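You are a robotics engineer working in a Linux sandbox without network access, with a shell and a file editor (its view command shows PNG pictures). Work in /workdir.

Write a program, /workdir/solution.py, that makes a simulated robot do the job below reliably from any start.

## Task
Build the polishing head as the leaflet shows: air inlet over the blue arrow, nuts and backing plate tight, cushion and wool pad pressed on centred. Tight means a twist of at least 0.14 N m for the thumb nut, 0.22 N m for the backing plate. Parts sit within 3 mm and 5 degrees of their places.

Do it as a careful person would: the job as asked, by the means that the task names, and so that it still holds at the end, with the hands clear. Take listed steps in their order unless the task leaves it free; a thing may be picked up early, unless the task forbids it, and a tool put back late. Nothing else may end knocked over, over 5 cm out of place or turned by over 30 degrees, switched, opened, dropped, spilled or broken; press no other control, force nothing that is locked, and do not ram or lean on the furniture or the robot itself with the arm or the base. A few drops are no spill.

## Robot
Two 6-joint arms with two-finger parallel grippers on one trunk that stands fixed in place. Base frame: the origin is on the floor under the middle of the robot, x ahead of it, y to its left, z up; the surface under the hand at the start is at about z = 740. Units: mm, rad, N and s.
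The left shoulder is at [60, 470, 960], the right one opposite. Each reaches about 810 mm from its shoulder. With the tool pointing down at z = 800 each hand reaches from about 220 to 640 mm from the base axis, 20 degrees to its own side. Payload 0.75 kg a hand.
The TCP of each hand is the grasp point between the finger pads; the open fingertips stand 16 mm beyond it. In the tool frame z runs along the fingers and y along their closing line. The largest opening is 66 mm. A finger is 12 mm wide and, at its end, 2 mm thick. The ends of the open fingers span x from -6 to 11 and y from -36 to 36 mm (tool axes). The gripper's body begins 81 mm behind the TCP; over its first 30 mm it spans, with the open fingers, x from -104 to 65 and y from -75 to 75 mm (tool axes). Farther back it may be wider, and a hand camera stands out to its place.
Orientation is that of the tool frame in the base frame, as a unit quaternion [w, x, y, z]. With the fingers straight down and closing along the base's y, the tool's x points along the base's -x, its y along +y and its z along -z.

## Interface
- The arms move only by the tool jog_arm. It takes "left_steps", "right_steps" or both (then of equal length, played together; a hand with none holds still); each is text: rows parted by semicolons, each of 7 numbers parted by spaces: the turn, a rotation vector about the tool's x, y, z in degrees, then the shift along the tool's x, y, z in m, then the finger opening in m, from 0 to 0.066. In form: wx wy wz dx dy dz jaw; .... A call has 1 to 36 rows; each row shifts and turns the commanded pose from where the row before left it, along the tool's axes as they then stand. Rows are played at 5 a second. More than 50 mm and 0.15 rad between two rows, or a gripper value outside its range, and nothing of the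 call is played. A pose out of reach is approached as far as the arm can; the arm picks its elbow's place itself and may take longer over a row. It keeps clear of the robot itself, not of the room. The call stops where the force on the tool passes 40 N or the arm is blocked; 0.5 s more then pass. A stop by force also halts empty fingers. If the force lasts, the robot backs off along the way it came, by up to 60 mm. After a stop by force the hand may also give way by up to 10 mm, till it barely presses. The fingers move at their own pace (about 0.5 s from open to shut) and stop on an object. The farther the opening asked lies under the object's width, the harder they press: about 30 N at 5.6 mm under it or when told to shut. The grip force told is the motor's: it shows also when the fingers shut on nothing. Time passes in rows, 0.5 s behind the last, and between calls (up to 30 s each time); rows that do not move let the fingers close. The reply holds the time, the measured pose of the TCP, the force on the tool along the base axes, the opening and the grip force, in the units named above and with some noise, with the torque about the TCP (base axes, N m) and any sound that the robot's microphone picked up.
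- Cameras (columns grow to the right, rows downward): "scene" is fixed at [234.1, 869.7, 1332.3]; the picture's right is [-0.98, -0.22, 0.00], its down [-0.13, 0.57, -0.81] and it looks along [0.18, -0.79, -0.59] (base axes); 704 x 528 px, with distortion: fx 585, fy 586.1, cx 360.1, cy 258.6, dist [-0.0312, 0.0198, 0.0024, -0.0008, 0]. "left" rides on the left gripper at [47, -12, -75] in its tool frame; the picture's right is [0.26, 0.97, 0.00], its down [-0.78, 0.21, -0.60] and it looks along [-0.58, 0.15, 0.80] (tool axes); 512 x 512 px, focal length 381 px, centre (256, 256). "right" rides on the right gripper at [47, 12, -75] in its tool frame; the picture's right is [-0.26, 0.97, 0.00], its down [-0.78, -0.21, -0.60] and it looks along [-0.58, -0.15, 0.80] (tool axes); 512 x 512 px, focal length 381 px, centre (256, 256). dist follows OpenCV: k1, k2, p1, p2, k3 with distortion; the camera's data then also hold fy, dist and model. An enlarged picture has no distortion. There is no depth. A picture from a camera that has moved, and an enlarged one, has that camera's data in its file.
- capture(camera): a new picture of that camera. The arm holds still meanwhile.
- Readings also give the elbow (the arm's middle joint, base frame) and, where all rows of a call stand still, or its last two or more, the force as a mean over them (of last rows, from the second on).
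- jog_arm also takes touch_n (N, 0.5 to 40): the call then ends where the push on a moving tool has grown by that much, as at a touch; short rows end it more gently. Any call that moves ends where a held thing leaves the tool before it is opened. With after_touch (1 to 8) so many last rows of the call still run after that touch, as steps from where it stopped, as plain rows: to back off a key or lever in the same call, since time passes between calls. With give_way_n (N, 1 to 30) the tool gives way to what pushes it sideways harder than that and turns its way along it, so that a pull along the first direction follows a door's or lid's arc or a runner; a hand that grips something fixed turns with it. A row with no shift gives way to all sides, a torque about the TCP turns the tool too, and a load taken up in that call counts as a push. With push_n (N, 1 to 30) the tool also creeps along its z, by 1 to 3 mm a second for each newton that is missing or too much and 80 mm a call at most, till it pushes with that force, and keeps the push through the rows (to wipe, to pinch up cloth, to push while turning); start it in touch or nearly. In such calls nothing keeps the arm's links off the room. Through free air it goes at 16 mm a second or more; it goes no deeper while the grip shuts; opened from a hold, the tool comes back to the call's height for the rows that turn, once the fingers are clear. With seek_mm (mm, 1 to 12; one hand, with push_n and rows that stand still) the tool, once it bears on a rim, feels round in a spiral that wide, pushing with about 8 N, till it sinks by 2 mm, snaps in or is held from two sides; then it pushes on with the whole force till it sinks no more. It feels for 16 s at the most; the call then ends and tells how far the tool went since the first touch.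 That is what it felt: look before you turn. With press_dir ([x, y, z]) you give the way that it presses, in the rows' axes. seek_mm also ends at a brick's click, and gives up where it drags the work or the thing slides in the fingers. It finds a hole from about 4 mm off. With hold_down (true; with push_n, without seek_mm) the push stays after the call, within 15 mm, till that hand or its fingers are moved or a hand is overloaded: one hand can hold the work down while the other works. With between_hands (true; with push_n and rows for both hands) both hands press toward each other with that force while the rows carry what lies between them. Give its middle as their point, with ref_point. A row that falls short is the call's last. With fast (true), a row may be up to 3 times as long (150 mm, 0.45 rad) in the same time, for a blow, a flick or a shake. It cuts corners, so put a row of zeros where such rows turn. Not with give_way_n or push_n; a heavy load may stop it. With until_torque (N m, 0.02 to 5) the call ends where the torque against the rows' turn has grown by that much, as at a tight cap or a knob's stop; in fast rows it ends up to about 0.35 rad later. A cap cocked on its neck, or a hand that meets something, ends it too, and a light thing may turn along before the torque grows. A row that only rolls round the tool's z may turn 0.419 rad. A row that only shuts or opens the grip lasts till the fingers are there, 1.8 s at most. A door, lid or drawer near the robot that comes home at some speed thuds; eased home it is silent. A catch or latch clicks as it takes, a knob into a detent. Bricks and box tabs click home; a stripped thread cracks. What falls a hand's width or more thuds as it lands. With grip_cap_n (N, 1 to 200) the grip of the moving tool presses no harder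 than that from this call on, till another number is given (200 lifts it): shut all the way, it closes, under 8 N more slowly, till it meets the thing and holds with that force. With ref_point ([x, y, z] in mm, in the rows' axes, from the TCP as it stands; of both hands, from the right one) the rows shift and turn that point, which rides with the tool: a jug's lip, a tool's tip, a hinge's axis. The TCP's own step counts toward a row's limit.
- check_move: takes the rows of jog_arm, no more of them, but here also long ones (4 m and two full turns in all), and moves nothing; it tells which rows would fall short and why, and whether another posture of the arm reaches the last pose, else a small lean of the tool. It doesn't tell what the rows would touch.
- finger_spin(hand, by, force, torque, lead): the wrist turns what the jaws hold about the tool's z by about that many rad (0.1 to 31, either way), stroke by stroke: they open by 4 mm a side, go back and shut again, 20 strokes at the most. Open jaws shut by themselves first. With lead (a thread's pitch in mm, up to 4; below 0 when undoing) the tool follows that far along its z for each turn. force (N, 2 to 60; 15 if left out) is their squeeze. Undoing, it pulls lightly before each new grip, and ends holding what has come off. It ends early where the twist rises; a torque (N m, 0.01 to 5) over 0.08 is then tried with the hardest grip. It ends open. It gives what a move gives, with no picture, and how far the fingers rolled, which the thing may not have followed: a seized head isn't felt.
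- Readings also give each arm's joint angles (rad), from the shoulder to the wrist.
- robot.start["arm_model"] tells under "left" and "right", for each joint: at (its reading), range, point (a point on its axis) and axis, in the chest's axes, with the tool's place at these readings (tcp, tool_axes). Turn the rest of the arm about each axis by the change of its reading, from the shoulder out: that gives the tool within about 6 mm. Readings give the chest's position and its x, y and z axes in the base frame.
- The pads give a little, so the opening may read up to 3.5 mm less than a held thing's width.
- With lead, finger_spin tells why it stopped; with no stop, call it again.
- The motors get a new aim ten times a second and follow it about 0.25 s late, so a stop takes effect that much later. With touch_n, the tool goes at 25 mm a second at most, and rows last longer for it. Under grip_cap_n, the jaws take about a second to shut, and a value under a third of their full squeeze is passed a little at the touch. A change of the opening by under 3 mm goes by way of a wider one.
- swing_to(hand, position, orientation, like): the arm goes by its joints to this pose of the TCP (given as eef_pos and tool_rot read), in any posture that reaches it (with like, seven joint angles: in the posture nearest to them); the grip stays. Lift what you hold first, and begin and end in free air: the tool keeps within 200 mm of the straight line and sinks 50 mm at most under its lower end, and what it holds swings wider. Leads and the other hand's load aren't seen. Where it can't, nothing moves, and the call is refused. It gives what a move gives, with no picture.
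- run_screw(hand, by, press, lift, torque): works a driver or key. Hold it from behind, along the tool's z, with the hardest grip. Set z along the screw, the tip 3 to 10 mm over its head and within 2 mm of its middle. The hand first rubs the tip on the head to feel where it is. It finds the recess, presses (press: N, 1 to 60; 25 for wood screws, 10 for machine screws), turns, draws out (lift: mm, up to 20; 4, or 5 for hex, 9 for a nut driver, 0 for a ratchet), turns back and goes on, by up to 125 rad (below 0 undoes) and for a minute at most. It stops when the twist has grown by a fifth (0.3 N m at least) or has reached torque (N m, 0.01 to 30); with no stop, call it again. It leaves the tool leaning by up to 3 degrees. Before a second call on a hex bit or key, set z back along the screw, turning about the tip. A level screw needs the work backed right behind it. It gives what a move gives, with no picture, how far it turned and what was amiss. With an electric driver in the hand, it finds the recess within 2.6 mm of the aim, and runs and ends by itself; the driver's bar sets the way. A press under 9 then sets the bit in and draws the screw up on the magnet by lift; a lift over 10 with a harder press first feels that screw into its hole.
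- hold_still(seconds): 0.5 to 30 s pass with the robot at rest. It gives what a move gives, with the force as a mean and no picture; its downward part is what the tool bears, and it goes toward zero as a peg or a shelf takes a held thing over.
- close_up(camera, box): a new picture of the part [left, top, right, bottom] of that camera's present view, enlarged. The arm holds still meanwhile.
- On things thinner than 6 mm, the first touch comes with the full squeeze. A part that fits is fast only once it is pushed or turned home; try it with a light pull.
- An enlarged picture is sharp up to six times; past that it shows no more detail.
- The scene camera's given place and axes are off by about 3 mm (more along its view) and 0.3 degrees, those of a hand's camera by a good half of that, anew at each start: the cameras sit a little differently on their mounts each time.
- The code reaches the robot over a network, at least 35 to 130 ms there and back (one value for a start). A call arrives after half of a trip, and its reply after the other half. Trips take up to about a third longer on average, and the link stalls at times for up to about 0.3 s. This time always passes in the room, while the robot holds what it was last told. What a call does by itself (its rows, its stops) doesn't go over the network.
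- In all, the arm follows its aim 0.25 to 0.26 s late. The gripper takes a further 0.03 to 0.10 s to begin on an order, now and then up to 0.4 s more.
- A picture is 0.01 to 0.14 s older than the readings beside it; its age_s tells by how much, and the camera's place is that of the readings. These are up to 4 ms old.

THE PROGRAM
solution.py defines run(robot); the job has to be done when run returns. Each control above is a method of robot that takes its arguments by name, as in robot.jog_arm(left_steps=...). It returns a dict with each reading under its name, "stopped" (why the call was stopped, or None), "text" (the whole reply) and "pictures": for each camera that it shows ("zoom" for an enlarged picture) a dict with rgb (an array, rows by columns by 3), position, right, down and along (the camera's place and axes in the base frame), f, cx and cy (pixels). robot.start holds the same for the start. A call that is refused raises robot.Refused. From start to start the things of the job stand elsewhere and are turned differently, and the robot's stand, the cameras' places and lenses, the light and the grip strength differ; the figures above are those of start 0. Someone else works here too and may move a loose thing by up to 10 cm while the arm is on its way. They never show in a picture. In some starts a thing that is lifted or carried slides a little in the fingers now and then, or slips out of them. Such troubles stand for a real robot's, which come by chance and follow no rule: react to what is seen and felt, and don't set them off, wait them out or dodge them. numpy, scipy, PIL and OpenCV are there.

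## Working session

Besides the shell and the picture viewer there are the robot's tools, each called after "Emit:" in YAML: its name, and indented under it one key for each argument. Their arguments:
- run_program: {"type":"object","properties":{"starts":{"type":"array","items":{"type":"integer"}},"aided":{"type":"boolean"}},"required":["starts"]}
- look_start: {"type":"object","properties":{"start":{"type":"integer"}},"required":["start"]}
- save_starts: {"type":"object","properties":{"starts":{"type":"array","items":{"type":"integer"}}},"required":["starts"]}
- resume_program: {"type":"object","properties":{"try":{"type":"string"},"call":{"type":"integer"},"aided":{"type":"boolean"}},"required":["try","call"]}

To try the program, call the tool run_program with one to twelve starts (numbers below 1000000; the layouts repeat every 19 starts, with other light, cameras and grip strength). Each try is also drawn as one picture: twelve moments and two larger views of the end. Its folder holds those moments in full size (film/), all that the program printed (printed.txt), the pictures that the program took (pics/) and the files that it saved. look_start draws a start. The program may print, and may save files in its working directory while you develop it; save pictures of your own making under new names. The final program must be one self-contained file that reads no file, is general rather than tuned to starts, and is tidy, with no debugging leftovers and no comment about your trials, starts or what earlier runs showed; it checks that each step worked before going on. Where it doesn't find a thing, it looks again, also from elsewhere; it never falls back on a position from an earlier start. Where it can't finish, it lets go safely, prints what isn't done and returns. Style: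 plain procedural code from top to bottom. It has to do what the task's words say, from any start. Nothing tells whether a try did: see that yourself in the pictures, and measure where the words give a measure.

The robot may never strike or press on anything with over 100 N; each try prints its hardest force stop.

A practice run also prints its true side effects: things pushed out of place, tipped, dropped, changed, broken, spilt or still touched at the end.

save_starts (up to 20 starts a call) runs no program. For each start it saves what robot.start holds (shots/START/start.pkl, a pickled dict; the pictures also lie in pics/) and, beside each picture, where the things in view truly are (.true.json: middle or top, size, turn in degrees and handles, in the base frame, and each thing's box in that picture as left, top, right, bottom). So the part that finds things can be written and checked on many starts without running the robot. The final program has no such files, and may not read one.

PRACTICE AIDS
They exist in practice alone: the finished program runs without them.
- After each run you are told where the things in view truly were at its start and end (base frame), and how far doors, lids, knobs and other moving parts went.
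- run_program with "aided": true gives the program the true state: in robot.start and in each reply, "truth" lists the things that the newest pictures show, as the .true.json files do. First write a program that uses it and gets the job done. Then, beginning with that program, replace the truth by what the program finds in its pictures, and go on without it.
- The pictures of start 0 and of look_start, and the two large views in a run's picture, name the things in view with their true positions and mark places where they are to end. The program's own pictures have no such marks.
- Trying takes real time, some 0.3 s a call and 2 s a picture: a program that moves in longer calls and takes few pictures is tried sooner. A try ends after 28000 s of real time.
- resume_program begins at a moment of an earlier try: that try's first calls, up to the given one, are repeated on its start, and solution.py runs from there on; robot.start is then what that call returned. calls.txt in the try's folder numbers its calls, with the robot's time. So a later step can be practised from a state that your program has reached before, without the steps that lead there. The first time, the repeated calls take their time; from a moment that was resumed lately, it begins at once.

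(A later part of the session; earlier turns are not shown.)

```bash
cd /workdir/runs; tail -n 75 058_start2/log.txt | grep -v "^ *File\|^    [a-z~_]" | cut -c1-200 | head -50; cat ../dev/arm.py
```

```text
237    low -6 [ -4.91  -0.66 -13.84  -1.2   -0.06   1.27] [0.8, 0.1, 16.0]
237 rest cushion 7.84
240 open [-0.42  3.2  -1.89 -0.23 -0.66  0.55] [8.3, 5.2, -1.2]
242 RIGHT ('clamp', 179) {'hand': 'left', 'tilt': np.int64(45), 'azimuth': np.float64(276.44336942184293), 'spot': array([320.  , 240.  , 740.64]), 'yaw': np.float64(226.4433694218429), 'cost': np.flo
     fit 36 call 167 0.72 n152 [ 0.1   0.69 -0.39  0.17 -0.11  0.4 ]
260 pick ('clamp', 179) 0.72 [ 0.1   0.69 -0.39  0.17 -0.11  0.4 ]
262    reach [-2.25 -0.37 -0.52 -0.08  0.36  0.12] [-0.5, 0.9, 1.2]
263    reach [-0.47 -0.67 -0.7  -0.01  0.15  0.19] [-6.6, 1.2, 1.7]
264    reach [ 0.23 -0.37 -1.38  0.   -0.07  0.1 ] [-4.3, 1.8, 2.7]
265    reach [ 0.93 -0.68  0.97 -0.06 -0.36  0.03] [-7.3, 2.5, 2.5]
266    reach [-2.23  0.43 -3.43  0.28  0.61 -0.04] [-2.5, 1.5, 1.8]
269 grasp [ 0.37  0.55  0.77 -0.04  0.08  0.  ]
270 width 32.8 33.2 [-0.72  1.09  0.32  0.15  0.06 -0.06]
     fit 37 call 180 0.68 n193 [-1.07  0.73 -0.29  0.73 -0.33  0.51]
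273 held ('clamp', 179) 0.68 32.8 [-0.78  0.74 -0.01  0.72 -0.33  0.51]
     fit 38 call 185 0.80 n195 [ 0.68  0.09 -0.03 -0.15 -0.13  0.16]
295 held ('clamp', 179) 0.8 32.8 [-0.12 -0.01  0.11 -0.04 -0.21  0.03]
298    low 9 [ -84.24  288.55 -320.57  -45.72  116.38  120.35] [3.4, -4.6, -3.8]
299    low 6 [ -84.66  287.91 -323.94  -45.58  116.29  120.28] [1.9, -1.9, -2.8]
300    low 3 [ -84.84  288.13 -326.76  -45.46  116.17  120.51] [-0.2, 1.4, -2.1]
300    low 0 [ -85.46  288.73 -328.84  -45.34  115.92  120.74] [-1.1, 2.5, -0.5]
301    low -3 [ -85.92  289.62 -329.5   -45.18  115.61  120.91] [-2.6, 3.9, 1.0]
302    low -6 [ -86.55  290.54 -329.01  -45.03  115.01  121.55] [-1.9, 2.1, 2.0]
303    low -9 [ -87.6   292.28 -325.76  -44.56  114.33  122.23] [-2.8, 4.5, 1.3]
304    low -12 [ -88.7   293.54 -324.77  -44.28  113.41  122.84] [-2.2, 4.0, 1.2]
304 rest ('clamp', 179) 312.77
314 open [  48.94   63.52 -343.88   71.   -156.68  -21.95] [1.7, -1.6, -1.5]
Traceback (most recent call last):
numpy.linalg.LinAlgError: SVD did not converge


# ---------------------------------------------------------------- arm model
# Poses are true ones in the base frame unless they are called "read".
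# The error terms are: 6 joint offsets (degrees), a twist of the tool,
# 3 sags under the arm's weight, and a shift of the shoulder.

ERROR_MEAN = np.r_[np.zeros(12), 0.7, 0.55, 0.15, np.zeros(3)]
ERROR_SIGMA = np.r_[[2.5] * 6, [1.0] * 3, [0.3] * 3, 0.3, 0.3, 0.1, 1.5, 1.5, 1.5]
JOINTS = [0, 1, 3, 4, 5, 6]
SPARE_ANGLES = [0.05, 0.01, 0.05, 0.05, 0.05, 0.05]  # kept from the ends of the joints' ranges
HANDS = ('left', 'right')
TIP = np.array([3.7, 0, 16])  # between the ends of the fingers, in the tool frame
WRIST = np.array([0, 0, -200])
world = {}
arms = {}


def forward(hand, q):
    """Tool pose by the arm model, with each joint's point and axis."""
    arm, T, joints = arms[hand], shift(*world['chest']), []
    for point, axis, angle in zip(arm['points'], arm['axes'], q - arm['at']):
        joints.append((apply(T, point), T[:3, :3] @ axis))
        R = cv2.Rodrigues(axis * angle)[0]
        T = T @ pose(R, point - R @ point)
    return T @ arm['tool'], np.array(joints)


def jacobian(T, joints):
    return np.c_[np.cross(joints[:, 1], T[:3, 3] - joints[:, 0]), joints[:, 1]].T


def inverse(hand, goal, q):
    for _ in range(30):
        T, joints = forward(hand, q)
        miss = np.r_[goal[:3, 3] - T[:3, 3], 200 * rotvec(goal[:3, :3] @ T[:3, :3].T)]
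        if norm(miss) < 0.01:
            break
        J = jacobian(T, joints) * np.c_[[1, 1, 1, 200, 200, 200]]
        step = np.linalg.solve(J.T @ J + 4 * np.eye(6), J.T @ miss)
        q = q + step * min(1, 0.3 / np.abs(step).max())
        q[2] = max(q[2], arms[hand]['straight'] + 0.05)
    return q


def joint_errors(T, joints, error):
    levers = (np.cross(apply(T, [-12, 0, -110]) - joints[:, 0], -UP) * joints[:, 1]).sum(axis=1)
    return np.radians(error[:6] + np.r_[0, error[12:15] / [500, 300, 30], 0, 0] * levers)


def true_from_read(hand, read, q, error):
    T, joints = forward(hand, q)
    bent = forward(hand, q + joint_errors(T, joints, error))[0]
    return shift(*error[15:]) @ bent @ inv(T) @ read @ twist(error[6:12])


def joints_for(hand, goal, q):
    """The joint readings at which the tool truly is at goal."""
    error = arms[hand]['error']
    q = inverse(hand, shift(*-error[15:]) @ goal @ inv(twist(error[6:12])), q)
    return q - joint_errors(*forward(hand, q), error)


def reading(name, hand):
    return world['reply'][hand + '_' + name]


def read_pose(hand):
    w, x, y, z = reading('tool_rot', hand)
    return pose(Rotation.from_quat([x, y, z, w]).as_matrix(), reading('eef_pos', hand))


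def read_joints(hand):
    return inverse(hand, read_pose(hand), np.array(reading('joint angles', hand))[JOINTS])


def tool_pose(hand):
    return true_from_read(hand, read_pose(hand), read_joints(hand), arms[hand]['error'])


def camera_pose(hand):
    return tool_pose(hand) @ arms[hand]['eye']


def picture_pose(pic):
    U, _, V = np.linalg.svd(np.c_[pic['right'], pic['down'], pic['along']])
    return pose(U @ V, pic['position'])


def set_up(robot):
    world.update(robot=robot, reply=robot.start, lenses=robot.start['pictures'], heard='',
                 chest=np.array(robot.start['chest position']))
    for hand, side in zip(HANDS, (1, -1)):
        model = robot.start['arm_model'][hand]
        points, at = np.array(model['point'])[JOINTS], np.array(model['at'])[JOINTS]
        U, _, V = np.linalg.svd(np.array(model['tool_axes']).T)
        bend = np.arccos(unit(points[2] - points[1]) @ unit(points[4] - points[2]))
        arm = arms[hand] = {
            'points': points, 'axes': unit(np.array(model['axis'])[JOINTS]), 'at': at,
            'tool': pose(U @ V, model['tcp']), 'straight': at[2] - bend, 'side': side,
            'limits': np.array(model['range'])[JOINTS].T + np.outer([1, -1], SPARE_ANGLES),
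            'shoulder': points[1] + world['chest'], 'error': ERROR_MEAN.copy(), 'views': [],
            'jaw': 66.0, 'friction': np.zeros(6), 'bias': np.zeros(6)}
        arm['eye'] = inv(read_pose(hand)) @ picture_pose(robot.start['pictures'][hand])
        start_afresh(hand)


def start_afresh(hand):
    """Take the arm's present pose as its aim."""
    q = read_joints(hand)
    arms[hand].update(aim=q, want=q, commanded=forward(hand, q)[0], goal=tool_pose(hand),
                      trim=np.zeros(6), way=np.zeros(6), drag=np.zeros(6))


def tool_at(p, azimuth, tilt):
    """Tool pose with its tip at p and level fingers that lean by tilt towards the azimuth."""
    return pose(rot_z(azimuth) @ rot([0, np.pi - np.radians(tilt), 0]), p) @ shift(*-TIP)


def outward(hand, p):
    return heading(np.asarray(p)[:2] - arms[hand]['shoulder'][:2])


def within_reach(hand, T, most=590):
    """The pose T, drawn in towards the shoulder if the arm would be too straight."""
    out = apply(T, WRIST) - arms[hand]['shoulder']
    excess = norm(out[:2]) - np.sqrt(most ** 2 - out[2] ** 2)
    return shift(*-max(excess, 0) * unit(out[:2]), 0) @ T


# ---------------------------------------------------------------- moving
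# The joints trail their aim by their friction, so the aim leads the wanted angle
# by that much; what error is left is trimmed out from the readings.

class Trouble(Exception):
    """A step did not work."""


def call(name, **arguments):
    try:
        reply = getattr(world['robot'], name)(**arguments)
    except world['robot'].Refused as refusal:
        start_afresh(world['working'])
        raise Trouble('%s was refused: %s' % (name, refusal))
    if 'left_eef_pos' in reply:
        world['reply'] = reply
    world['heard'] += ''.join(line for line in reply['text'].split('\n') if 'heard' in line)
    return reply


def reset_aim(hand):
    """Command the present pose outright, so that the robot counts later rows from the same pose as this program."""
    arm = arms[hand]
    start_afresh(hand)
    q = np.clip(aim_for(hand, arm['want']), *arm['limits'])
    T = forward(hand, q)[0]
    call('swing_to', hand=hand, position=T[:3, 3].tolist(), like=np.insert(q, 2, 0).tolist(),
         orientation=np.roll(Rotation.from_matrix(T[:3, :3]).as_quat(), 1).tolist())
    arm.update(aim=q, commanded=T)


def send(hand, aims, jaw=None):
    """Send the motors' aim through these joint angles; a new opening of the fingers comes first."""
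    arm, rows = arms[hand], []
    if jaw is not None and jaw != arm['jaw']:
        arm['jaw'], aims = jaw, [arm['aim']] + aims
    for q in np.clip(aims, *arm['limits']):
        whole = untwist(inv(forward(hand, arm['aim'])[0]) @ forward(hand, q)[0])
        parts = int(max(norm(whole[:3]) / 42, norm(whole[3:]) / 7.5)) + 1
        for q in np.linspace(arm['aim'], q, parts + 1)[1:]:
            step = inv(arm['commanded']) @ forward(hand, q)[0]
            turn, stride = rotvec(step).round(4), step[:3, 3].round(1)  # rows are played to this fineness
            rows.append(' '.join('%.6f' % v for v in (*np.degrees(turn), *stride / 1000, arm['jaw'] / 1000)))
            arm.update(aim=q, commanded=arm['commanded'] @ pose(rot(turn), stride))
    for first in range(0, len(rows), 36):
        reply = call('jog_arm', **{hand + '_steps': ';'.join(rows[first:first + 36])})
        if reply['stopped']:
            start_afresh(hand)
            raise Trouble('the %s arm was stopped: %s' % (hand, reply['stopped']))
        if 'out of reach' in reply['text']:
            reset_aim(hand)
            raise Trouble('a pose was out of the %s arm\'s reach' % hand)


def shoulder_load(hand, q):
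    """How the shoulder's friction and its sag grow as the arm reaches out."""
    lever = norm(forward(hand, q)[0][:2, 3] - arms[hand]['shoulder'][:2]) / 550
    return np.array([1, min(1.15, 0.25 + 0.8 * lever), 1, 1, 1, 1]), np.array([0, -0.018 * lever, 0, 0, 0, 0])


def aim_for(hand, q):
    arm = arms[hand]
    scale, sag = shoulder_load(hand, q)
    return q + sag + arm['bias'] + arm['trim'] + (0.72 * arm['way'] + 0.28 * arm['drag']) * arm['friction'] * scale


def note_turning(arm, dq):
    """Most of a joint's friction changes sides at once, the rest as it goes on."""
    arm['way'] = np.where(np.abs(dq) > 0.0006, np.sign(dq), arm['way'])
    arm['drag'] = np.sign(dq) + (arm['drag'] - np.sign(dq)) * np.exp(-np.abs(dq) / 0.01)


def follow(hand, poses, jaw=None):
    arm, aims = arms[hand], []
    for T in poses:
        q = joints_for(hand, within_reach(hand, T, 597), arm['want'])
        note_turning(arm, q - arm['want'])
        arm.update(want=q, goal=T)
        aims.append(aim_for(hand, q))
    send(hand, aims, jaw)


def between(A, B, step):
    turn = rotvec(B[:3, :3] @ A[:3, :3].T)
    n = int(max(norm(B[:3, 3] - A[:3, 3]) / step, norm(turn) / min(0.11, step / 150))) + 1
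    return [pose(rot(turn * k / n) @ A[:3, :3], A[:3, 3] + (B[:3, 3] - A[:3, 3]) * k / n)
            for k in range(1, n + 1)]


def move(hand, goal, jaw=None, step=20):
    """A straight move that slows down at its end."""
    poses = [arms[hand]['goal']] + between(arms[hand]['goal'], goal, step)
    follow(hand, poses[1:-1] + between(poses[-2], goal, step / 3), jaw)


def lean_of(hand, T):
    """The tip's place, the tool's azimuth from the outward direction, and its lean."""
    tip, azimuth = apply(T, TIP), heading(T[:3, 1]) - 90
    return tip, wrap(azimuth - outward(hand, tip)), np.degrees(np.arctan2(-T[2, 0], -T[2, 2]))


def way_across(hand, start, goal, pace):
    """Tool poses from start to goal, with the tip on a straight line and the wrist turning the way that it can."""
    (a, turn_a, tilt_a), (b, turn_b, tilt_b) = lean_of(hand, start), lean_of(hand, goal)
    n = int(max(norm((b - a)[:2]) / 35, abs(turn_b - turn_a) / 6, abs(tilt_b - tilt_a) / 4) / pace) + 2
    return [tool_at(tip, outward(hand, tip) + turn, tilt) for tip, turn, tilt
            in zip(np.linspace(a, b, n), np.linspace(turn_a, turn_b, n), np.linspace(tilt_a, tilt_b, n))]


def go_by(hand, way, goal, jaw=None, pace=1.0):
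    """Go through the poses of the way and then to the goal, slowing down at the end."""
    poses = [arms[hand]['goal']]
    for T in way:
        poses += between(poses[-1], within_reach(hand, T), (22 if len(poses) == 1 else 50) * pace)
    poses += between(poses[-1], goal, 18 * pace)
    arms[hand]['trim'] = np.zeros(6)
    follow(hand, poses[1:-1] + between(poses[-2], goal, 6), jaw)


def check_aim(hand):
    """Hard twists can turn the robot's commanded pose away from the one kept here; then set it anew."""
    arm = arms[hand]
    off = read_joints(hand) - np.clip(arm['want'] + arm['trim'], *arm['limits'])
    turn = np.degrees(jacobian(*forward(hand, arm['want']))[3:] @ off)
    if abs(turn[2]) > 1.2 or norm(turn) > 3:
        log('HEADING', turn)
        reset_aim(hand)


def travel(hand, goal, height, jaw=None):
    """Go up, across with the tip at least this high, and down to the goal."""
    check_aim(hand)
    ends = [raised(T, max(0, height - apply(T, TIP)[2])) for T in (arms[hand]['goal'], goal)]
    go_by(hand, way_across(hand, *ends, 1.0), goal, jaw)


def miss(hand, point=TIP):
    """Shift of a point of the tool (mm) and turn (degrees) still wanted, in base axes."""
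    T, goal = tool_pose(hand), arms[hand]['goal']
    return np.r_[apply(goal, point) - apply(T, point), np.degrees(rotvec(goal[:3, :3] @ T[:3, :3].T))]


def trim(hand, point, error):
    """Change the aim to take out this error, sparing the joints that stick most."""
    arm = arms[hand]
    T, joints = forward(hand, read_joints(hand))
    scale = np.array([0.15, 0.15, 0.7, 0.35, 0.35, 0.35])
    J = jacobian(T @ shift(*point), joints) * np.c_[[1, 1, 1, 57.3, 57.3, 57.3]] / scale[:, None]
    freedom = np.array([4, 5, 8, 10, 10, 20]) * 1e-3
    for _ in range(2):
        dq = np.linalg.solve(J.T @ J + np.diag(freedom ** -2.0), J.T @ (error / scale))
        stuck = (dq * arm['way'] < 0) & (np.abs(dq) < 0.3 * arm['friction'])
        freedom[stuck] = 1e-6
    note_turning(arm, dq)
    arm['trim'] = np.clip(arm['trim'] + 0.8 * dq, -0.06, 0.06)


def settle(hand, point=TIP, side=0.4, height=1.0, turn=0.8, tries=8):
    """Work the tool onto its goal in free air."""
    for _ in range(tries):
        error = miss(hand, point)
        if norm(error[:2]) < side and abs(error[2]) < height and norm(error[3:]) < turn:
            return
        trim(hand, point, error)
        send(hand, [aim_for(hand, arms[hand]['want'])] * 2)


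def measure_friction(hand):
    """Swing each joint to and fro a little and see how far it trails."""
    arm, lags = arms[hand], []
    for way in (-1, 1, -1, 1, -1):
        send(hand, [arm['want'] + way * 0.05 * k for k in (-0.4, 0.1, 0.5, 0.75, 0.9, 1)])
        lags.append(arm['aim'] - read_joints(hand))
    ahead, back = np.mean(lags[1::2], axis=0), np.mean(lags[2::2], axis=0)
    scale, sag = shoulder_load(hand, arm['want'])
    friction = np.maximum(ahead - back, 0) / 2 / scale
    arm.update(friction=np.minimum(friction, [0.006, 0.03, 0.015, 0.003, 0.003, 0.004]),
               bias=(ahead + back) / 2 - sag, trim=np.zeros(6), way=np.ones(6), drag=np.ones(6))
    log('friction', 1000 * friction, 1000 * arm['bias'])
    follow(hand, [arm['goal']] * 2)


def set_jaw(hand, jaw):
    send(hand, [arms[hand]['aim']], jaw)
```

```bash
cd /workdir/runs; for s in 1 4 6 8; do echo "== $s"; awk '/TIGHT\?/{f=1} f' 058_start$s/log.txt | grep -v "   low\|   press" | cut -c1-190 | sed -e "s/np.float64//g; s/np.int64//g; s/array//g" | head -26; done
```

```text
== 1
1463 TIGHT? cushion [622.8  -73.54 741.2 ] 57.94 7.95 1.6
1463 LEG cushion {'hand': 'right', 'tilt': (48), 'azimuth': (75), 'turn': (57), 'spot': ([320. ,  60. , 741.2]), 'shallow': True}
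     fit 174 call 1151 0.92 n104 [-2.22  2.92 -2.26  0.07 -0.06  0.  ]
1470 pick cushion 0.92 [-2.22  2.92 -2.26  0.07 -0.06  0.  ]
1472    reach [-0.28  0.54 -0.41  0.31 -0.05 -0.1 ] [0.0, -0.9, 0.8]
1473    reach [ 0.75 -0.99 -0.61  0.02 -0.09 -0.12] [-0.1, -1.1, 1.4]
1474    reach [ 1.66 -0.36  4.07  0.22 -0.52 -0.21] [-7.3, -3.5, 2.5]
1475    reach [-0.51 -1.29  0.39 -0.26  0.3  -0.13] [0.6, 0.5, 1.6]
1476    reach [-0.22 -0.32 -0.88  0.1   0.26 -0.14] [2.1, 0.5, 0.5]
1476 grasp [-0.22 -0.32 -0.88  0.1   0.26 -0.14]
1477 width 50.6 33.0 [-0.39  0.31  0.36 -0.11 -0.16 -0.34]
     fit 175 call 1161 0.89 n103 [ 0.19 -0.65 -0.26 -0.01 -0.81  0.33]
1480 held cushion 0.89 50.6 [ 0.34 -0.65 -0.13 -0.01 -0.81  0.33]
     fit 176 call 1165 0.87 n102 [-0.   -0.11 -0.    0.01 -0.07  0.03]
1490 held cushion 0.87 50.6 [ 0.02  0.01 -0.02  0.05  0.02  0.01]
1500 rest cushion -0.45
1503 open [-0.94 -0.34 -0.64  0.19  0.14 -0.46] [-2.1, -2.9, 1.3]
1505 LEG cushion {'hand': 'right', 'tilt': (12), 'azimuth': (60), 'turn': (340), 'spot': None, 'shallow': False}
     fit 177 call 1183 0.88 n113 [ 1.03 -1.12 -0.73  0.   -0.02  0.  ]
1514 pick cushion 0.88 [ 1.03 -1.12 -0.73  0.   -0.02  0.  ]
1519    reach [-0.66 -1.48 -3.47 -0.35  0.17  0.13] [-0.3, 0.4, 1.7]
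1520    reach [-0.27 -0.61 -1.49 -0.36  0.16  0.13] [-0.4, 1.3, 0.9]
1520    reach [-0.26  1.1  -0.25  0.13  0.05 -0.06] [0.7, 1.1, 1.7]
1521    reach [ 0.77  2.58  2.38  0.58 -0.09  0.05] [-2.0, -3.8, 2.1]
1522    reach [ 1.02 -0.17  0.55 -0.15 -0.36 -0.11] [-2.4, -2.8, 0.9]
1522 grasp [ 1.02 -0.17  0.55 -0.15 -0.36 -0.11]
== 4
1196 TIGHT? nut [597.62 129.31 741.06] 23.05 3.23 0.13
1196 LEG nut {'hand': 'left', 'tilt': (16), 'azimuth': (297), 'turn': (12), 'spot': ([440.  ,   0.  , 741.06]), 'shallow': True}
1202 SOUND stops so far: 3, the hardest at 57 N
     fit 162 call 905 0.90 n101 [-1.09 -0.97 -1.24  0.01  0.    0.  ]
1203 pick nut 0.9 [-1.09 -0.97 -1.24  0.01  0.    0.  ]
1204 SOUND stops so far: 3, the hardest at 57 N
1205 SOUND stops so far: 3, the hardest at 57 N
1205    reach [ 0.86 -0.81  1.5   0.09 -0.29  0.18] [-0.6, 1.6, 1.4]
1206 SOUND stops so far: 3, the hardest at 57 N
1206    reach [ 2.37 -1.1   4.83 -0.3  -0.74 -0.  ] [-9.4, 5.6, 1.2]
1207 SOUND stops so far: 3, the hardest at 57 N
1207    reach [ 0.41  0.45  1.47 -0.28 -0.07 -0.02] [-5.3, 3.5, 1.7]
1208 SOUND stops so far: 3, the hardest at 57 N
1208    reach [-1.18  2.08  0.24  0.2   0.31  0.13] [1.9, -0.7, 0.8]
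1208 SOUND stops so far: 3, the hardest at 57 N
1208    reach [-1.73  1.17 -2.38  0.18  0.46  0.01] [0.4, -0.2, 1.4]
1210 SOUND stops so far: 3, the hardest at 57 N
1210 SOUND stops so far: 3, the hardest at 57 N
1212 SOUND stops so far: 3, the hardest at 57 N
1212 grasp [ 0.41 -0.6   0.02  0.08 -0.57 -0.04]
1213 SOUND stops so far: 3, the hardest at 57 N
1213 width 18.2 32.7 [-0.14 -0.36  0.3   0.2  -0.38 -0.05]
1214 SOUND stops so far: 3, the hardest at 57 N
     fit 163 call 918 0.92 n67 [-1.28  0.72 -0.77 -0.16 -0.19  0.05]
1215 held nut 0.92 18.2 [-0.43  0.35  0.65 -0.11 -0.1  -0.05]
1221 SOUND stops so far: 3, the hardest at 57 N
== 6
881 TIGHT? guard [589.06 132.73 740.74] 27.69 3.6 0.57
881 LEG guard {'hand': 'left', 'tilt': (32), 'azimuth': (267), 'turn': (60), 'spot': ([440.  , -60.  , 740.74]), 'shallow': True}
     fit 113 call 665 0.96 n154 [-1.15 -1.05 -2.07  0.    0.12  0.  ]
889 pick guard 0.96 [-1.15 -1.05 -2.07  0.    0.12  0.  ]
891    reach [ 1.96 -0.38  3.46 -0.11 -0.59  0.12] [-6.8, 3.1, 2.2]
892    reach [-1.88 -0.37  0.22  0.01  0.22 -0.27] [-6.9, 3.5, 1.4]
893    reach [-1.17  0.22 -0.81  0.26 -0.05 -0.27] [-3.1, 0.9, 2.1]
894    reach [-0.77  0.46 -0.83  0.11  0.09  0.2 ] [1.2, -0.2, 1.7]
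895    reach [ 0.45 -0.49  0.31 -0.07 -0.28  0.06] [-6.4, 3.4, 1.5]
896    reach [-0.01  0.32  0.71 -0.13 -0.04  0.01] [2.4, -1.3, 0.3]
896 grasp [-0.01  0.32  0.71 -0.13 -0.04  0.01]
897 width 56.6 33.4 [ 0.87  0.19  0.99 -0.15 -0.31  0.25]
     fit 114 call 676 0.95 n152 [-0.72 -0.91 -0.    0.19  0.2  -0.21]
900 held guard 0.95 55.9 [-0.56 -0.81  0.25  0.19  0.2  -0.21]
     fit 115 call 680 0.96 n152 [ 0.06 -0.27  0.03  0.05  0.02 -0.05]
913 held guard 0.96 55.9 [ 0.02 -0.    0.06  0.09  0.    0.09]
924 rest guard -0.93
926 open [ 1.08 -0.28  0.98  0.07 -0.2  -0.44] [3.6, -7.0, -2.9]
928 LEG guard {'hand': 'left', 'tilt': (24), 'azimuth': (310), 'turn': (50), 'spot': None, 'shallow': False}
     fit 116 call 698 0.96 n153 [-0.64  0.41 -1.3   0.1   0.05  0.  ]
934 pick guard 0.96 [-0.64  0.41 -1.3   0.1   0.05  0.  ]
937    reach [-0.12  0.66 -1.92  0.3  -0.13  0.03] [1.0, 0.2, 2.5]
937    reach [ 0.6  -1.52  2.51 -0.26 -0.53 -0.08] [-3.7, 5.5, 0.8]
938    reach [-0.09 -0.15  0.71 -0.1  -0.21 -0.05] [-2.2, 3.1, 1.2]
939    reach [ 0.21 -0.47  0.98 -0.22 -0.15  0.04] [-3.9, 5.8, 1.0]
940    reach [-0.7   1.09  0.51 -0.06 -0.08  0.1 ] [-1.9, 2.7, 0.8]
== 8
1454 TIGHT? pad [603.    65.08 741.32] 65.93 41.55 1.91
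1454 LEG pad {'hand': 'left', 'tilt': (52), 'azimuth': (279), 'turn': (-57), 'spot': ([320.  ,   0.  , 741.32]), 'shallow': True}
     fit 181 call 1158 0.88 n60 [ 1.27 -0.79 -0.15 -0.    0.03  0.01]
1462 pick pad 0.88 [ 1.27 -0.79 -0.15 -0.    0.03  0.01]
1464    reach [-0.73 -0.26 -0.02  0.08 -0.21 -0.01] [-5.4, 3.2, 2.0]
1465    reach [-1.32  1.1  -3.44  0.34  0.17  0.17] [-0.7, 0.5, 2.5]
1466    reach [ 0.89 -0.17  0.96 -0.19 -0.45  0.1 ] [-8.2, 3.3, 3.2]
1467    reach [ 1.27 -0.04  1.56 -0.19 -0.31  0.39] [-6.9, 3.1, 3.6]
1467    reach [ 0.32  0.78  0.58 -0.1  -0.19  0.42] [-7.7, 3.6, 3.3]
1468    reach [-0.6   1.03 -1.66  0.2   0.17  0.35] [-3.9, 1.9, 2.3]
1470 grasp [ 0.22  0.23  0.16  0.11 -0.42  0.27]
1472 width 56.0 33.2 [-0.65  0.85 -0.37  0.32 -0.33  0.05]
     fit 182 call 1171 0.65 n93 [-0.62  0.83 -1.41  0.03 -1.56 -0.39]
1474 held pad 0.65 56.0 [-0.09  1.03 -0.96  0.03 -1.56 -0.39]
     fit 183 call 1175 0.53 n92 [-0.89  0.48 -0.37 -0.64  3.09  3.29]
     fit 184 call 1177 0.65 n92 [-7.37  1.68  8.95 -0.54  6.64  0.69]
1488 held pad 0.65 56.0 [-7.49  1.6   8.77 -0.54  6.64  0.69]
1494 rest pad 4.15
1498 open [-0.41 -0.12  0.19 -0.05 -0.2  -0.07] [-2.6, 2.3, 0.2]
1499 LEG pad {'hand': 'left', 'tilt': (12), 'azimuth': (300), 'turn': (20), 'spot': None, 'shallow': False}
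     fit 185 call 1191 0.76 n83 [ 0.83 10.76 -0.21 -0.02 -0.02  0.03]
1511 pick pad 0.76 [ 0.83 10.76 -0.21 -0.02 -0.02  0.03]
1511 TROUBLE the pad is not where it was
     fit 186 call 1201 0.79 n96 [-0.98 -1.45 -0.07 -0.04 -0.   18.51]
1526 identify pad [325.58  10.46 741.32] 0.79 18.51 dz -0.07
1526 LEG pad {'hand': 'left', 'tilt': (12), 'azimuth': (270), 'turn': (50), 'spot': None, 'shallow': False}
```

```bash
cd /workdir/dev; cat /tmp/ed.py; diff ../dev_bak_054/job.py job.py; diff ../dev_bak_054/survey.py survey.py; diff ../dev_bak_054/see.py see.py; diff ../dev_bak_054/main.py main.py; cat survey.py; cat screw.py
```

```text
import sys; sys.path.insert(0,'/workdir/dev')
def sub(f,a,b):
    s=open('/workdir/dev/'+f).read(); assert s.count(a)==1,(f,a[:60],s.count(a)); open('/workdir/dev/'+f,'w').write(s.replace(a,b))
def cut(f,a,b,new):
    s=open('/workdir/dev/'+f).read(); i=s.index(a); j=s.index(b,i) if b else len(s); open('/workdir/dev/'+f,'w').write(s[:i]+new+s[j:])
124c124
< def pick(hand, part, azimuth, tilt):
---
> def pick(hand, part, azimuth, tilt, shallow=False):
128c128,129
<     travel(hand, raised(grasp_pose(kind, part['pose'][:3, 3], azimuth, tilt), above + 20), safe_height(), opening(kind))
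---
>     travel(hand, raised(grasp_pose(kind, part['pose'][:3, 3], azimuth, tilt), above + 20), safe_height(),
>            opening(kind, shallow))
138c139
<     grasp = grasp_pose(kind, part['pose'][:3, 3], azimuth, tilt)
---
>     grasp = grasp_pose(kind, part['pose'][:3, 3], azimuth, tilt, gap_under(kind, shallow))
179,180c180,181
< def let_go(hand, part):
<     """Open the fingers a little and lift them clear of the part."""
---
> def let_go(hand, part, back=0):
>     """Open the fingers a little, draw them back by so much, and lift them clear of the part."""
185a187,188
>     if back:
>         move(hand, shift(*-back * unit(arms[hand]['goal'][:2, 2]), 0) @ arms[hand]['goal'], step=5)
271c274
<     let_go(hand, part)
---
>     let_go(hand, part, 55 * (name == 'clamp'))  # the finger in its hole pulls the clamp flange over
293c296,297
<     if part['kind'] != part['name']:
---
>     leg, period = plan_tight_leg(part), KINDS[part['kind']]['turn']
>     if leg is None and part['kind'] != part['name']:
295c299
<     leg, period = plan_leg(part, aside), KINDS[part['kind']]['turn']
---
>     leg = leg or plan_leg(part, aside)
298c302
<     pick(leg['hand'], part, leg['azimuth'], leg['tilt'])
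---
>     pick(leg['hand'], part, leg['azimuth'], leg['tilt'], leg['shallow'])

# ---------------------------------------------------------------- finding things

# Kind: colour, least and most area seen (mm2), height of its middle, yaw after which it looks much the same.
LOOKS = {
    'flange': ('grey', 5000, 18000, 17, 90), 'motor': ('olive', 600, 5000, 35, 0),
    'clamp': ('blue', 2000, 8000, 7, 120), 'nut': ('yellow', 110, 900, 9, 0),
    'guard': ('yellow', 950, 5500, 9, 0), 'plate': ('black', 1100, 5000, 24, 0),
    'cushion': ('red', 600, 4500, 8, 0), 'pad': ('cream', 1200, 5500, 11, 0)}
BLUE_MARKS = {'flange': (FLANGE_TOP, 28, 52), 'motor': (31, 22, 48)}  # height, least and most radius
VIEWS = ((500, 70, -12), (330, 30, -12), (420, 430, -12), (660, 330, -5))  # x, y to the hand's side, tilt
FAR_VIEWS = ((560, 620, -12), (330, 620, -12))
CELLS = np.stack(np.meshgrid(np.arange(600, 900, 10.0), np.arange(-700, 700, 10.0)), axis=-1)


def colour_masks(pic):
    """Sort the pixels by their colour against that of the table."""
    r, g, b = cv2.split(np.log(cv2.GaussianBlur(pic['rgb'].astype(np.float32), (0, 0), 1.0) + 3))
    brown = (np.abs(r - g - 0.21) < 0.1) & (np.abs(b - g + 0.22) < 0.13)
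    red, blue, light = [c - np.median(c[brown]) if brown.any() else c for c in (r - g, b - g, g)]
    pale = (red < -0.075) & (red > -0.35) & (blue > -0.2)
    return {'table': (np.abs(red) < 0.075) & (np.abs(blue) < 0.14), 'yellow': blue < -0.35,
            'red': red > 0.3, 'blue': (red < -0.5) & (blue > 0.4),
            'cream': pale & (blue < 0.125) & (light > 0.2), 'olive': pale & (blue < 0.125) & (light < 0.2),
            'grey': pale & (blue > 0.125) & (light > 0.1), 'black': pale & (blue > 0.125) & (light < 0.1)}


def patches(pic, masks, camera, kind):
    """Places of the patches on the table that have this kind's colour and size."""
    colour, least, most, height, _ = LOOKS[kind]
    mask = cv2.morphologyEx(masks[colour].astype(np.uint8), cv2.MORPH_OPEN, np.ones((2, 2)))
    mask = cv2.morphologyEx(mask, cv2.MORPH_CLOSE, np.ones((5, 5)))
    count, labels, stats, middles = cv2.connectedComponentsWithStats(mask)
    places = []
    for k in range(1, count):
        ray = camera[:3, :3] @ np.r_[(middles[k] + 0.5 - [pic['cx'], pic['cy']]) / pic['f'], 1]
        depth = (world['flange'][2, 3] + height - camera[2, 3]) / min(ray[2], -0.01)
        area = stats[k, cv2.CC_STAT_AREA] * (depth / pic['f']) ** 2 / max(-ray[2], 0.01)
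        if least < area < most and unit(ray)[2] < -0.55 and abs(camera[1, 3] + depth * ray[1]) < 720:
            distance = cv2.distanceTransform((labels != k).astype(np.uint8), cv2.DIST_L2, 3) * depth / pic['f']
            if masks['table'][(distance > 15) & (distance < 45)].mean() > 0.25:
                places.append(camera[:3, 3] + depth * ray - height * UP)
    return places


def blue_heading(seen, kind):
    """The heading, from the thing's axis, of the blue arrow or inlet in the picture; None if it doesn't show."""
    pic, camera, (height, near, far) = seen['pic'], seen['camera'], BLUE_MARKS[kind]
    rgb = pic['rgb'].astype(float)
    rows, columns = np.nonzero(rgb[..., 2] > 1.6 * rgb[..., 0] + 10)
    rays = np.c_[columns + 0.5 - pic['cx'], rows + 0.5 - pic['cy'], np.full(len(rows), pic['f'])] @ camera[:3, :3].T
    scale = (seen['pose'][2, 3] + height - camera[2, 3]) / np.minimum(rays[:, 2], -1)
    out = (camera[:3, 3] + scale[:, None] * rays - seen['pose'][:3, 3])[:, :2]
    on = np.abs(np.linalg.norm(out, axis=1) - (near + far) / 2) < (far - near) / 2
    if (scale[on] ** 2).sum() < 45 or norm(unit(out[on]).mean(axis=0)) < 0.95:
        return None
    return heading(out[on].mean(axis=0))


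def match(hand, kind, place):
    """How well, and in which pose, a close-up shows a thing of this kind near the place."""
    others = [] if kind == 'flange' else scenery(None)
    if kind == 'flange':
        sigma, period, reach = [50, 50, 50, 8, 8, 360], 90, 25
    elif kind in LOOKS:
        sigma, period, reach = [15, 15, 2, 0.5, 0.5, 360], LOOKS[kind][4], 25 if kind == 'motor' else 10
    else:
        sigma, period, reach = [15, 15, 2, 1.5, 1.5, 360], KINDS[kind]['turn'], 5 + KINDS[kind]['solids'][0][2] / 2
    seen = look(hand, alone(kind), shift(*place), sigma, reach, others,
                [(0, 0, 0, 0, 0, yaw) for yaw in range(0, max(period, 1), 5)])
    if kind in BLUE_MARKS and seen['score'] > 0.3:
        mark = blue_heading(seen, kind)
        log('mark', mark)
        if mark is None:
            return min(seen['score'], 0.4), seen['pose']
        T = seen['pose'] @ pose(rot_z(mark + 180 * (kind == 'flange') - heading(seen['pose'][:3, 0])))
        seen = look(hand, alone(kind), T, sigma, 5, others, [(0, 0, 0, 0, 0, yaw) for yaw in range(-9, 10, 3)])
    log('identify', kind, place, seen['score'], heading(seen['pose'][:3, 0]), 'dz', seen['pose'][2, 3] - place[2])
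    return seen['score'], upright(seen['pose'], place[2])


def identify(hand, kinds, place):
    """Which of the kinds is near the place, and its pose; that is None where the close-ups leave a doubt."""
    best, kind, T = 0, kinds[0], None
    for other in kinds:
        score, A = match(hand, other, place)
        score += 0.1 * (other[-1] == 180)  # a part on its head shows most edges of an upright one too
        if score > best + 0.03:
            best, kind, T = score, other, A
    world['doubts'] = [other for other in world['doubts'] if norm(place - other) > 30]
    if 0.3 < best <= 0.5:
        world['doubts'].append(place)
    return (kind, T) if best > 0.5 else (kinds[0], None)


def view(hand, p, turn, tilt):
    use(hand)
    travel(hand, within_reach(hand, view_pose(hand, p, outward(hand, p) + turn, tilt, 420), 575), TABLE + 280, 66)
    pic = picture(hand)
    return hand, pic, colour_masks(pic)


def views():
    """One view of the table after another, then of the doubtful places; later rounds look wider and turned."""
    for turn in (0, 50, -50):
        world['doubts'] = []
        for hand in sorted(HANDS, key=lambda hand: hand != world['working']):
            for x, y, tilt in VIEWS + FAR_VIEWS * (turn != 0):
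                yield view(hand, np.array([x, arms[hand]['side'] * y, TABLE]), turn, tilt)
        for p in world['doubts'][:3]:
            yield view('left' if p[1] > 0 else 'right', p, turn, -15)


def find_flange():
    for hand, pic, masks in views():
        for place in patches(pic, masks, camera_pose(hand), 'flange'):
            T = identify(hand, ['flange'], place)[1]
            if T is not None:
                world['flange'] = T
                return
    raise Trouble('the mounting flange was not found')


def note_bare_table(hand, pic, masks):
    """Remember where the table is seen; what covers it widely counts as rising towards the back."""
    P = apply(inv(camera_pose(hand)), np.dstack([CELLS, np.full(CELLS.shape[:2], world['flange'][2, 3])]))
    world['bare'] |= cv2.remap(masks['table'].astype(np.uint8), pixels(pic, P).astype(np.float32), None,
                               cv2.INTER_NEAREST) > 0
    covered = 1 - cv2.morphologyEx(world['bare'].astype(np.uint8), cv2.MORPH_OPEN, np.ones((4, 4)))
    covered = cv2.morphologyEx(covered, cv2.MORPH_OPEN, np.ones((13, 13)), borderValue=0)
    solids = np.dstack([CELLS, 24 * covered, TABLE + 10 + 14 * covered.cumsum(axis=1).clip(0, 20)])[::3, ::3]
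    world['furniture'] = solids[solids[..., 2] > 0]


def ways_to_lie(name):
    """The kinds that a part may be found as."""
    tilts = FALLS[name]['tilts'] if name in world['fallen'] and name in FALLS else ()
    return [name] + [(name, tilt) for tilt in tilts if not (name in CLINGING and tilt == 180)]


def find_parts(least_views=1):
    """Find all loose parts anew."""
    loose = [part for part in world['parts'] if not part['seated']]
    for part in loose:
        part.update(kind=part['name'], pose=None, sure=(part['name'], 180) not in ways_to_lie(part['name']))
    for count, (hand, pic, masks) in enumerate(views(), 1):
        note_bare_table(hand, pic, masks)
        for name in dict.fromkeys(part['name'] for part in loose):
            for place in patches(pic, masks, camera_pose(hand), name):
                missing = [part for part in loose if part['name'] == name and part['pose'] is None]
                known = [part['pose'][:2, 3] for part in loose if part['name'] == name and part['pose'] is not None]
                if missing and all(norm(p - place[:2]) > 16 for p in known):
                    missing[0]['kind'], missing[0]['pose'] = identify(hand, ways_to_lie(name), place)
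        if count >= least_views and all(part['pose'] is not None for part in loose):
            return

# ---------------------------------------------------------------- screwing
# The fingers swing round the part's upright axis, so the tool may lean where
# the arm can't reach it from straight above. A post holds what the swings need.
# free: turns that are made in long strokes; step: degrees between readings of the twist
# after them; twist: the reading that counts as tight, with room for the wrist's friction.

THREADS = {'nut': dict(pitch=1.0, free=5.4, step=10, twist=0.24),
           'plate': dict(pitch=1.25, free=3.3, step=7, twist=0.34)}


def swing(post, azimuth, jaw, drop=0.0):
    n = int(abs(azimuth - post['azimuth']) / (7 - post['tilt'] / 10)) + 1
    follow(post['hand'], [grasp_pose(post['kind'], post['place'] - k * drop * UP,
                                     post['azimuth'] + k * (azimuth - post['azimuth']), post['tilt'], 4.5)
                          for k in np.linspace(0, 1, n + 1)[1:]], jaw)
    post.update(azimuth=azimuth, place=post['place'] - drop * UP)


def take_post(part):
    """Bring the open fingers round a part on its thread."""
    hand, tilt, end, start = part['strokes'] = part['strokes'] or plan_strokes(part)
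    kind = part['kind']
    log('POST', kind, hand, tilt, end, start)
    use(hand)
    above = raised(grasp_pose(kind, part['pose'][:3, 3], start, tilt, 4.5), 22)
    travel(hand, above, safe_height(), KINDS[kind]['width'] + 6)
    place = see_seated(hand, part)[0][:3, 3]
    reach_down(hand, grasp_pose(kind, place, start, tilt, 4.5))
    return dict(hand=hand, kind=kind, tilt=tilt, start=start, end=end, azimuth=start, place=place)


def turn(post, part, degrees):
    """Turn the part on clockwise; tells the twist that the wrist then feels."""
    hand, kind = post['hand'], post['kind']
    drop = degrees / 360 * THREADS[kind]['pitch']
    swing(post, post['azimuth'] - degrees, 0, drop)
    if not grips(hand, kind):
        raise Trouble('the fingers slipped off the ' + kind)
    part.update(turns=part['turns'] + degrees / 360, seat=raised(part['seat'], -drop), pose=raised(part['pose'], -drop))
    twist = -np.dot(reading('torque', hand), read_pose(hand)[:3, 2]) / np.cos(np.radians(post['tilt']))
    log('  turn', part['turns'], post['azimuth'], 'w', reading('grip_width', hand), 'T', twist, miss(hand), reading('force', hand), near_truth(part))
    return twist


def bear_down(post):
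    """Grip the part and lean on it lightly, so that it isn't lifted off before its thread has caught."""
    post['sunk'] = 3 + max(0, miss(post['hand'])[2])
    swing(post, post['azimuth'], 0, post['sunk'])


def swing_back(post):
    swing(post, post['start'], KINDS[post['kind']]['width'] + 6, -post.pop('sunk', 0))
    settle(post['hand'], side=1.5, height=1.5, turn=2, tries=3)


def run_down(part):
    """Turn the part on in long strokes till it is nearly home."""
    mount(part)
    post, thread = take_post(part), THREADS[part['kind']]
    while part['turns'] < thread['free'] - 0.05:
        if post['azimuth'] != post['start']:
            swing_back(post)
        if part['turns'] < 1:
            bear_down(post)
        part['idle'].append(turn(post, part, min(post['start'] - post['end'], 360 * (thread['free'] - part['turns']))))
    let_go(post['hand'], part)


def tighten(part):
    """Turn the part on in short steps till the twist is high twice, or the grip can give no more:
    then the part prises the fingers apart or rolls along them."""
    post, thread = take_post(part), THREADS[part['kind']]
    hand, idle, most = post['hand'], np.clip(np.median(part['idle']), -0.1, 0.05), thread['twist']
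    twists, widths, places, slips, slipping = [0], [], [], 0, False
    for _ in range(800 // thread['step']):
        if slipping or post['azimuth'] - thread['step'] < post['end']:
            swing_back(post)
            widths, places = [], []
        twists.append(turn(post, part, thread['step']) - idle)
        widths.append(reading('grip_width', hand))
        places.append(miss(hand)[:2])
        slipping = widths[-1] > min(widths) + 0.5 or norm(places[-1] - places[-3:][0]) > 2
        slips += slipping
        spent = slipping and (max(twists[-2:]) > 0.8 * most or slips > 2 and max(twists) > 0.65 * most)
        if spent or min(twists[-1], max(twists[-4:-1])) > most or twists[-1] > most + 0.08:
            log('TIGHT', part['kind'], 'idle', idle, 'turns', part['turns'], np.array(twists[-6:]), slipping, slips)
            print('The %s took %.2f N m after %.1f turns.' % (part['kind'], max(twists[-4:]), part['turns']))
            swing(post, post['azimuth'] - 0.8 * min(miss(hand)[5], 0), 0)  # let the wrist unwind
            return let_go(hand, part)
    raise Trouble('the %s does not get tight' % part['kind'])
```

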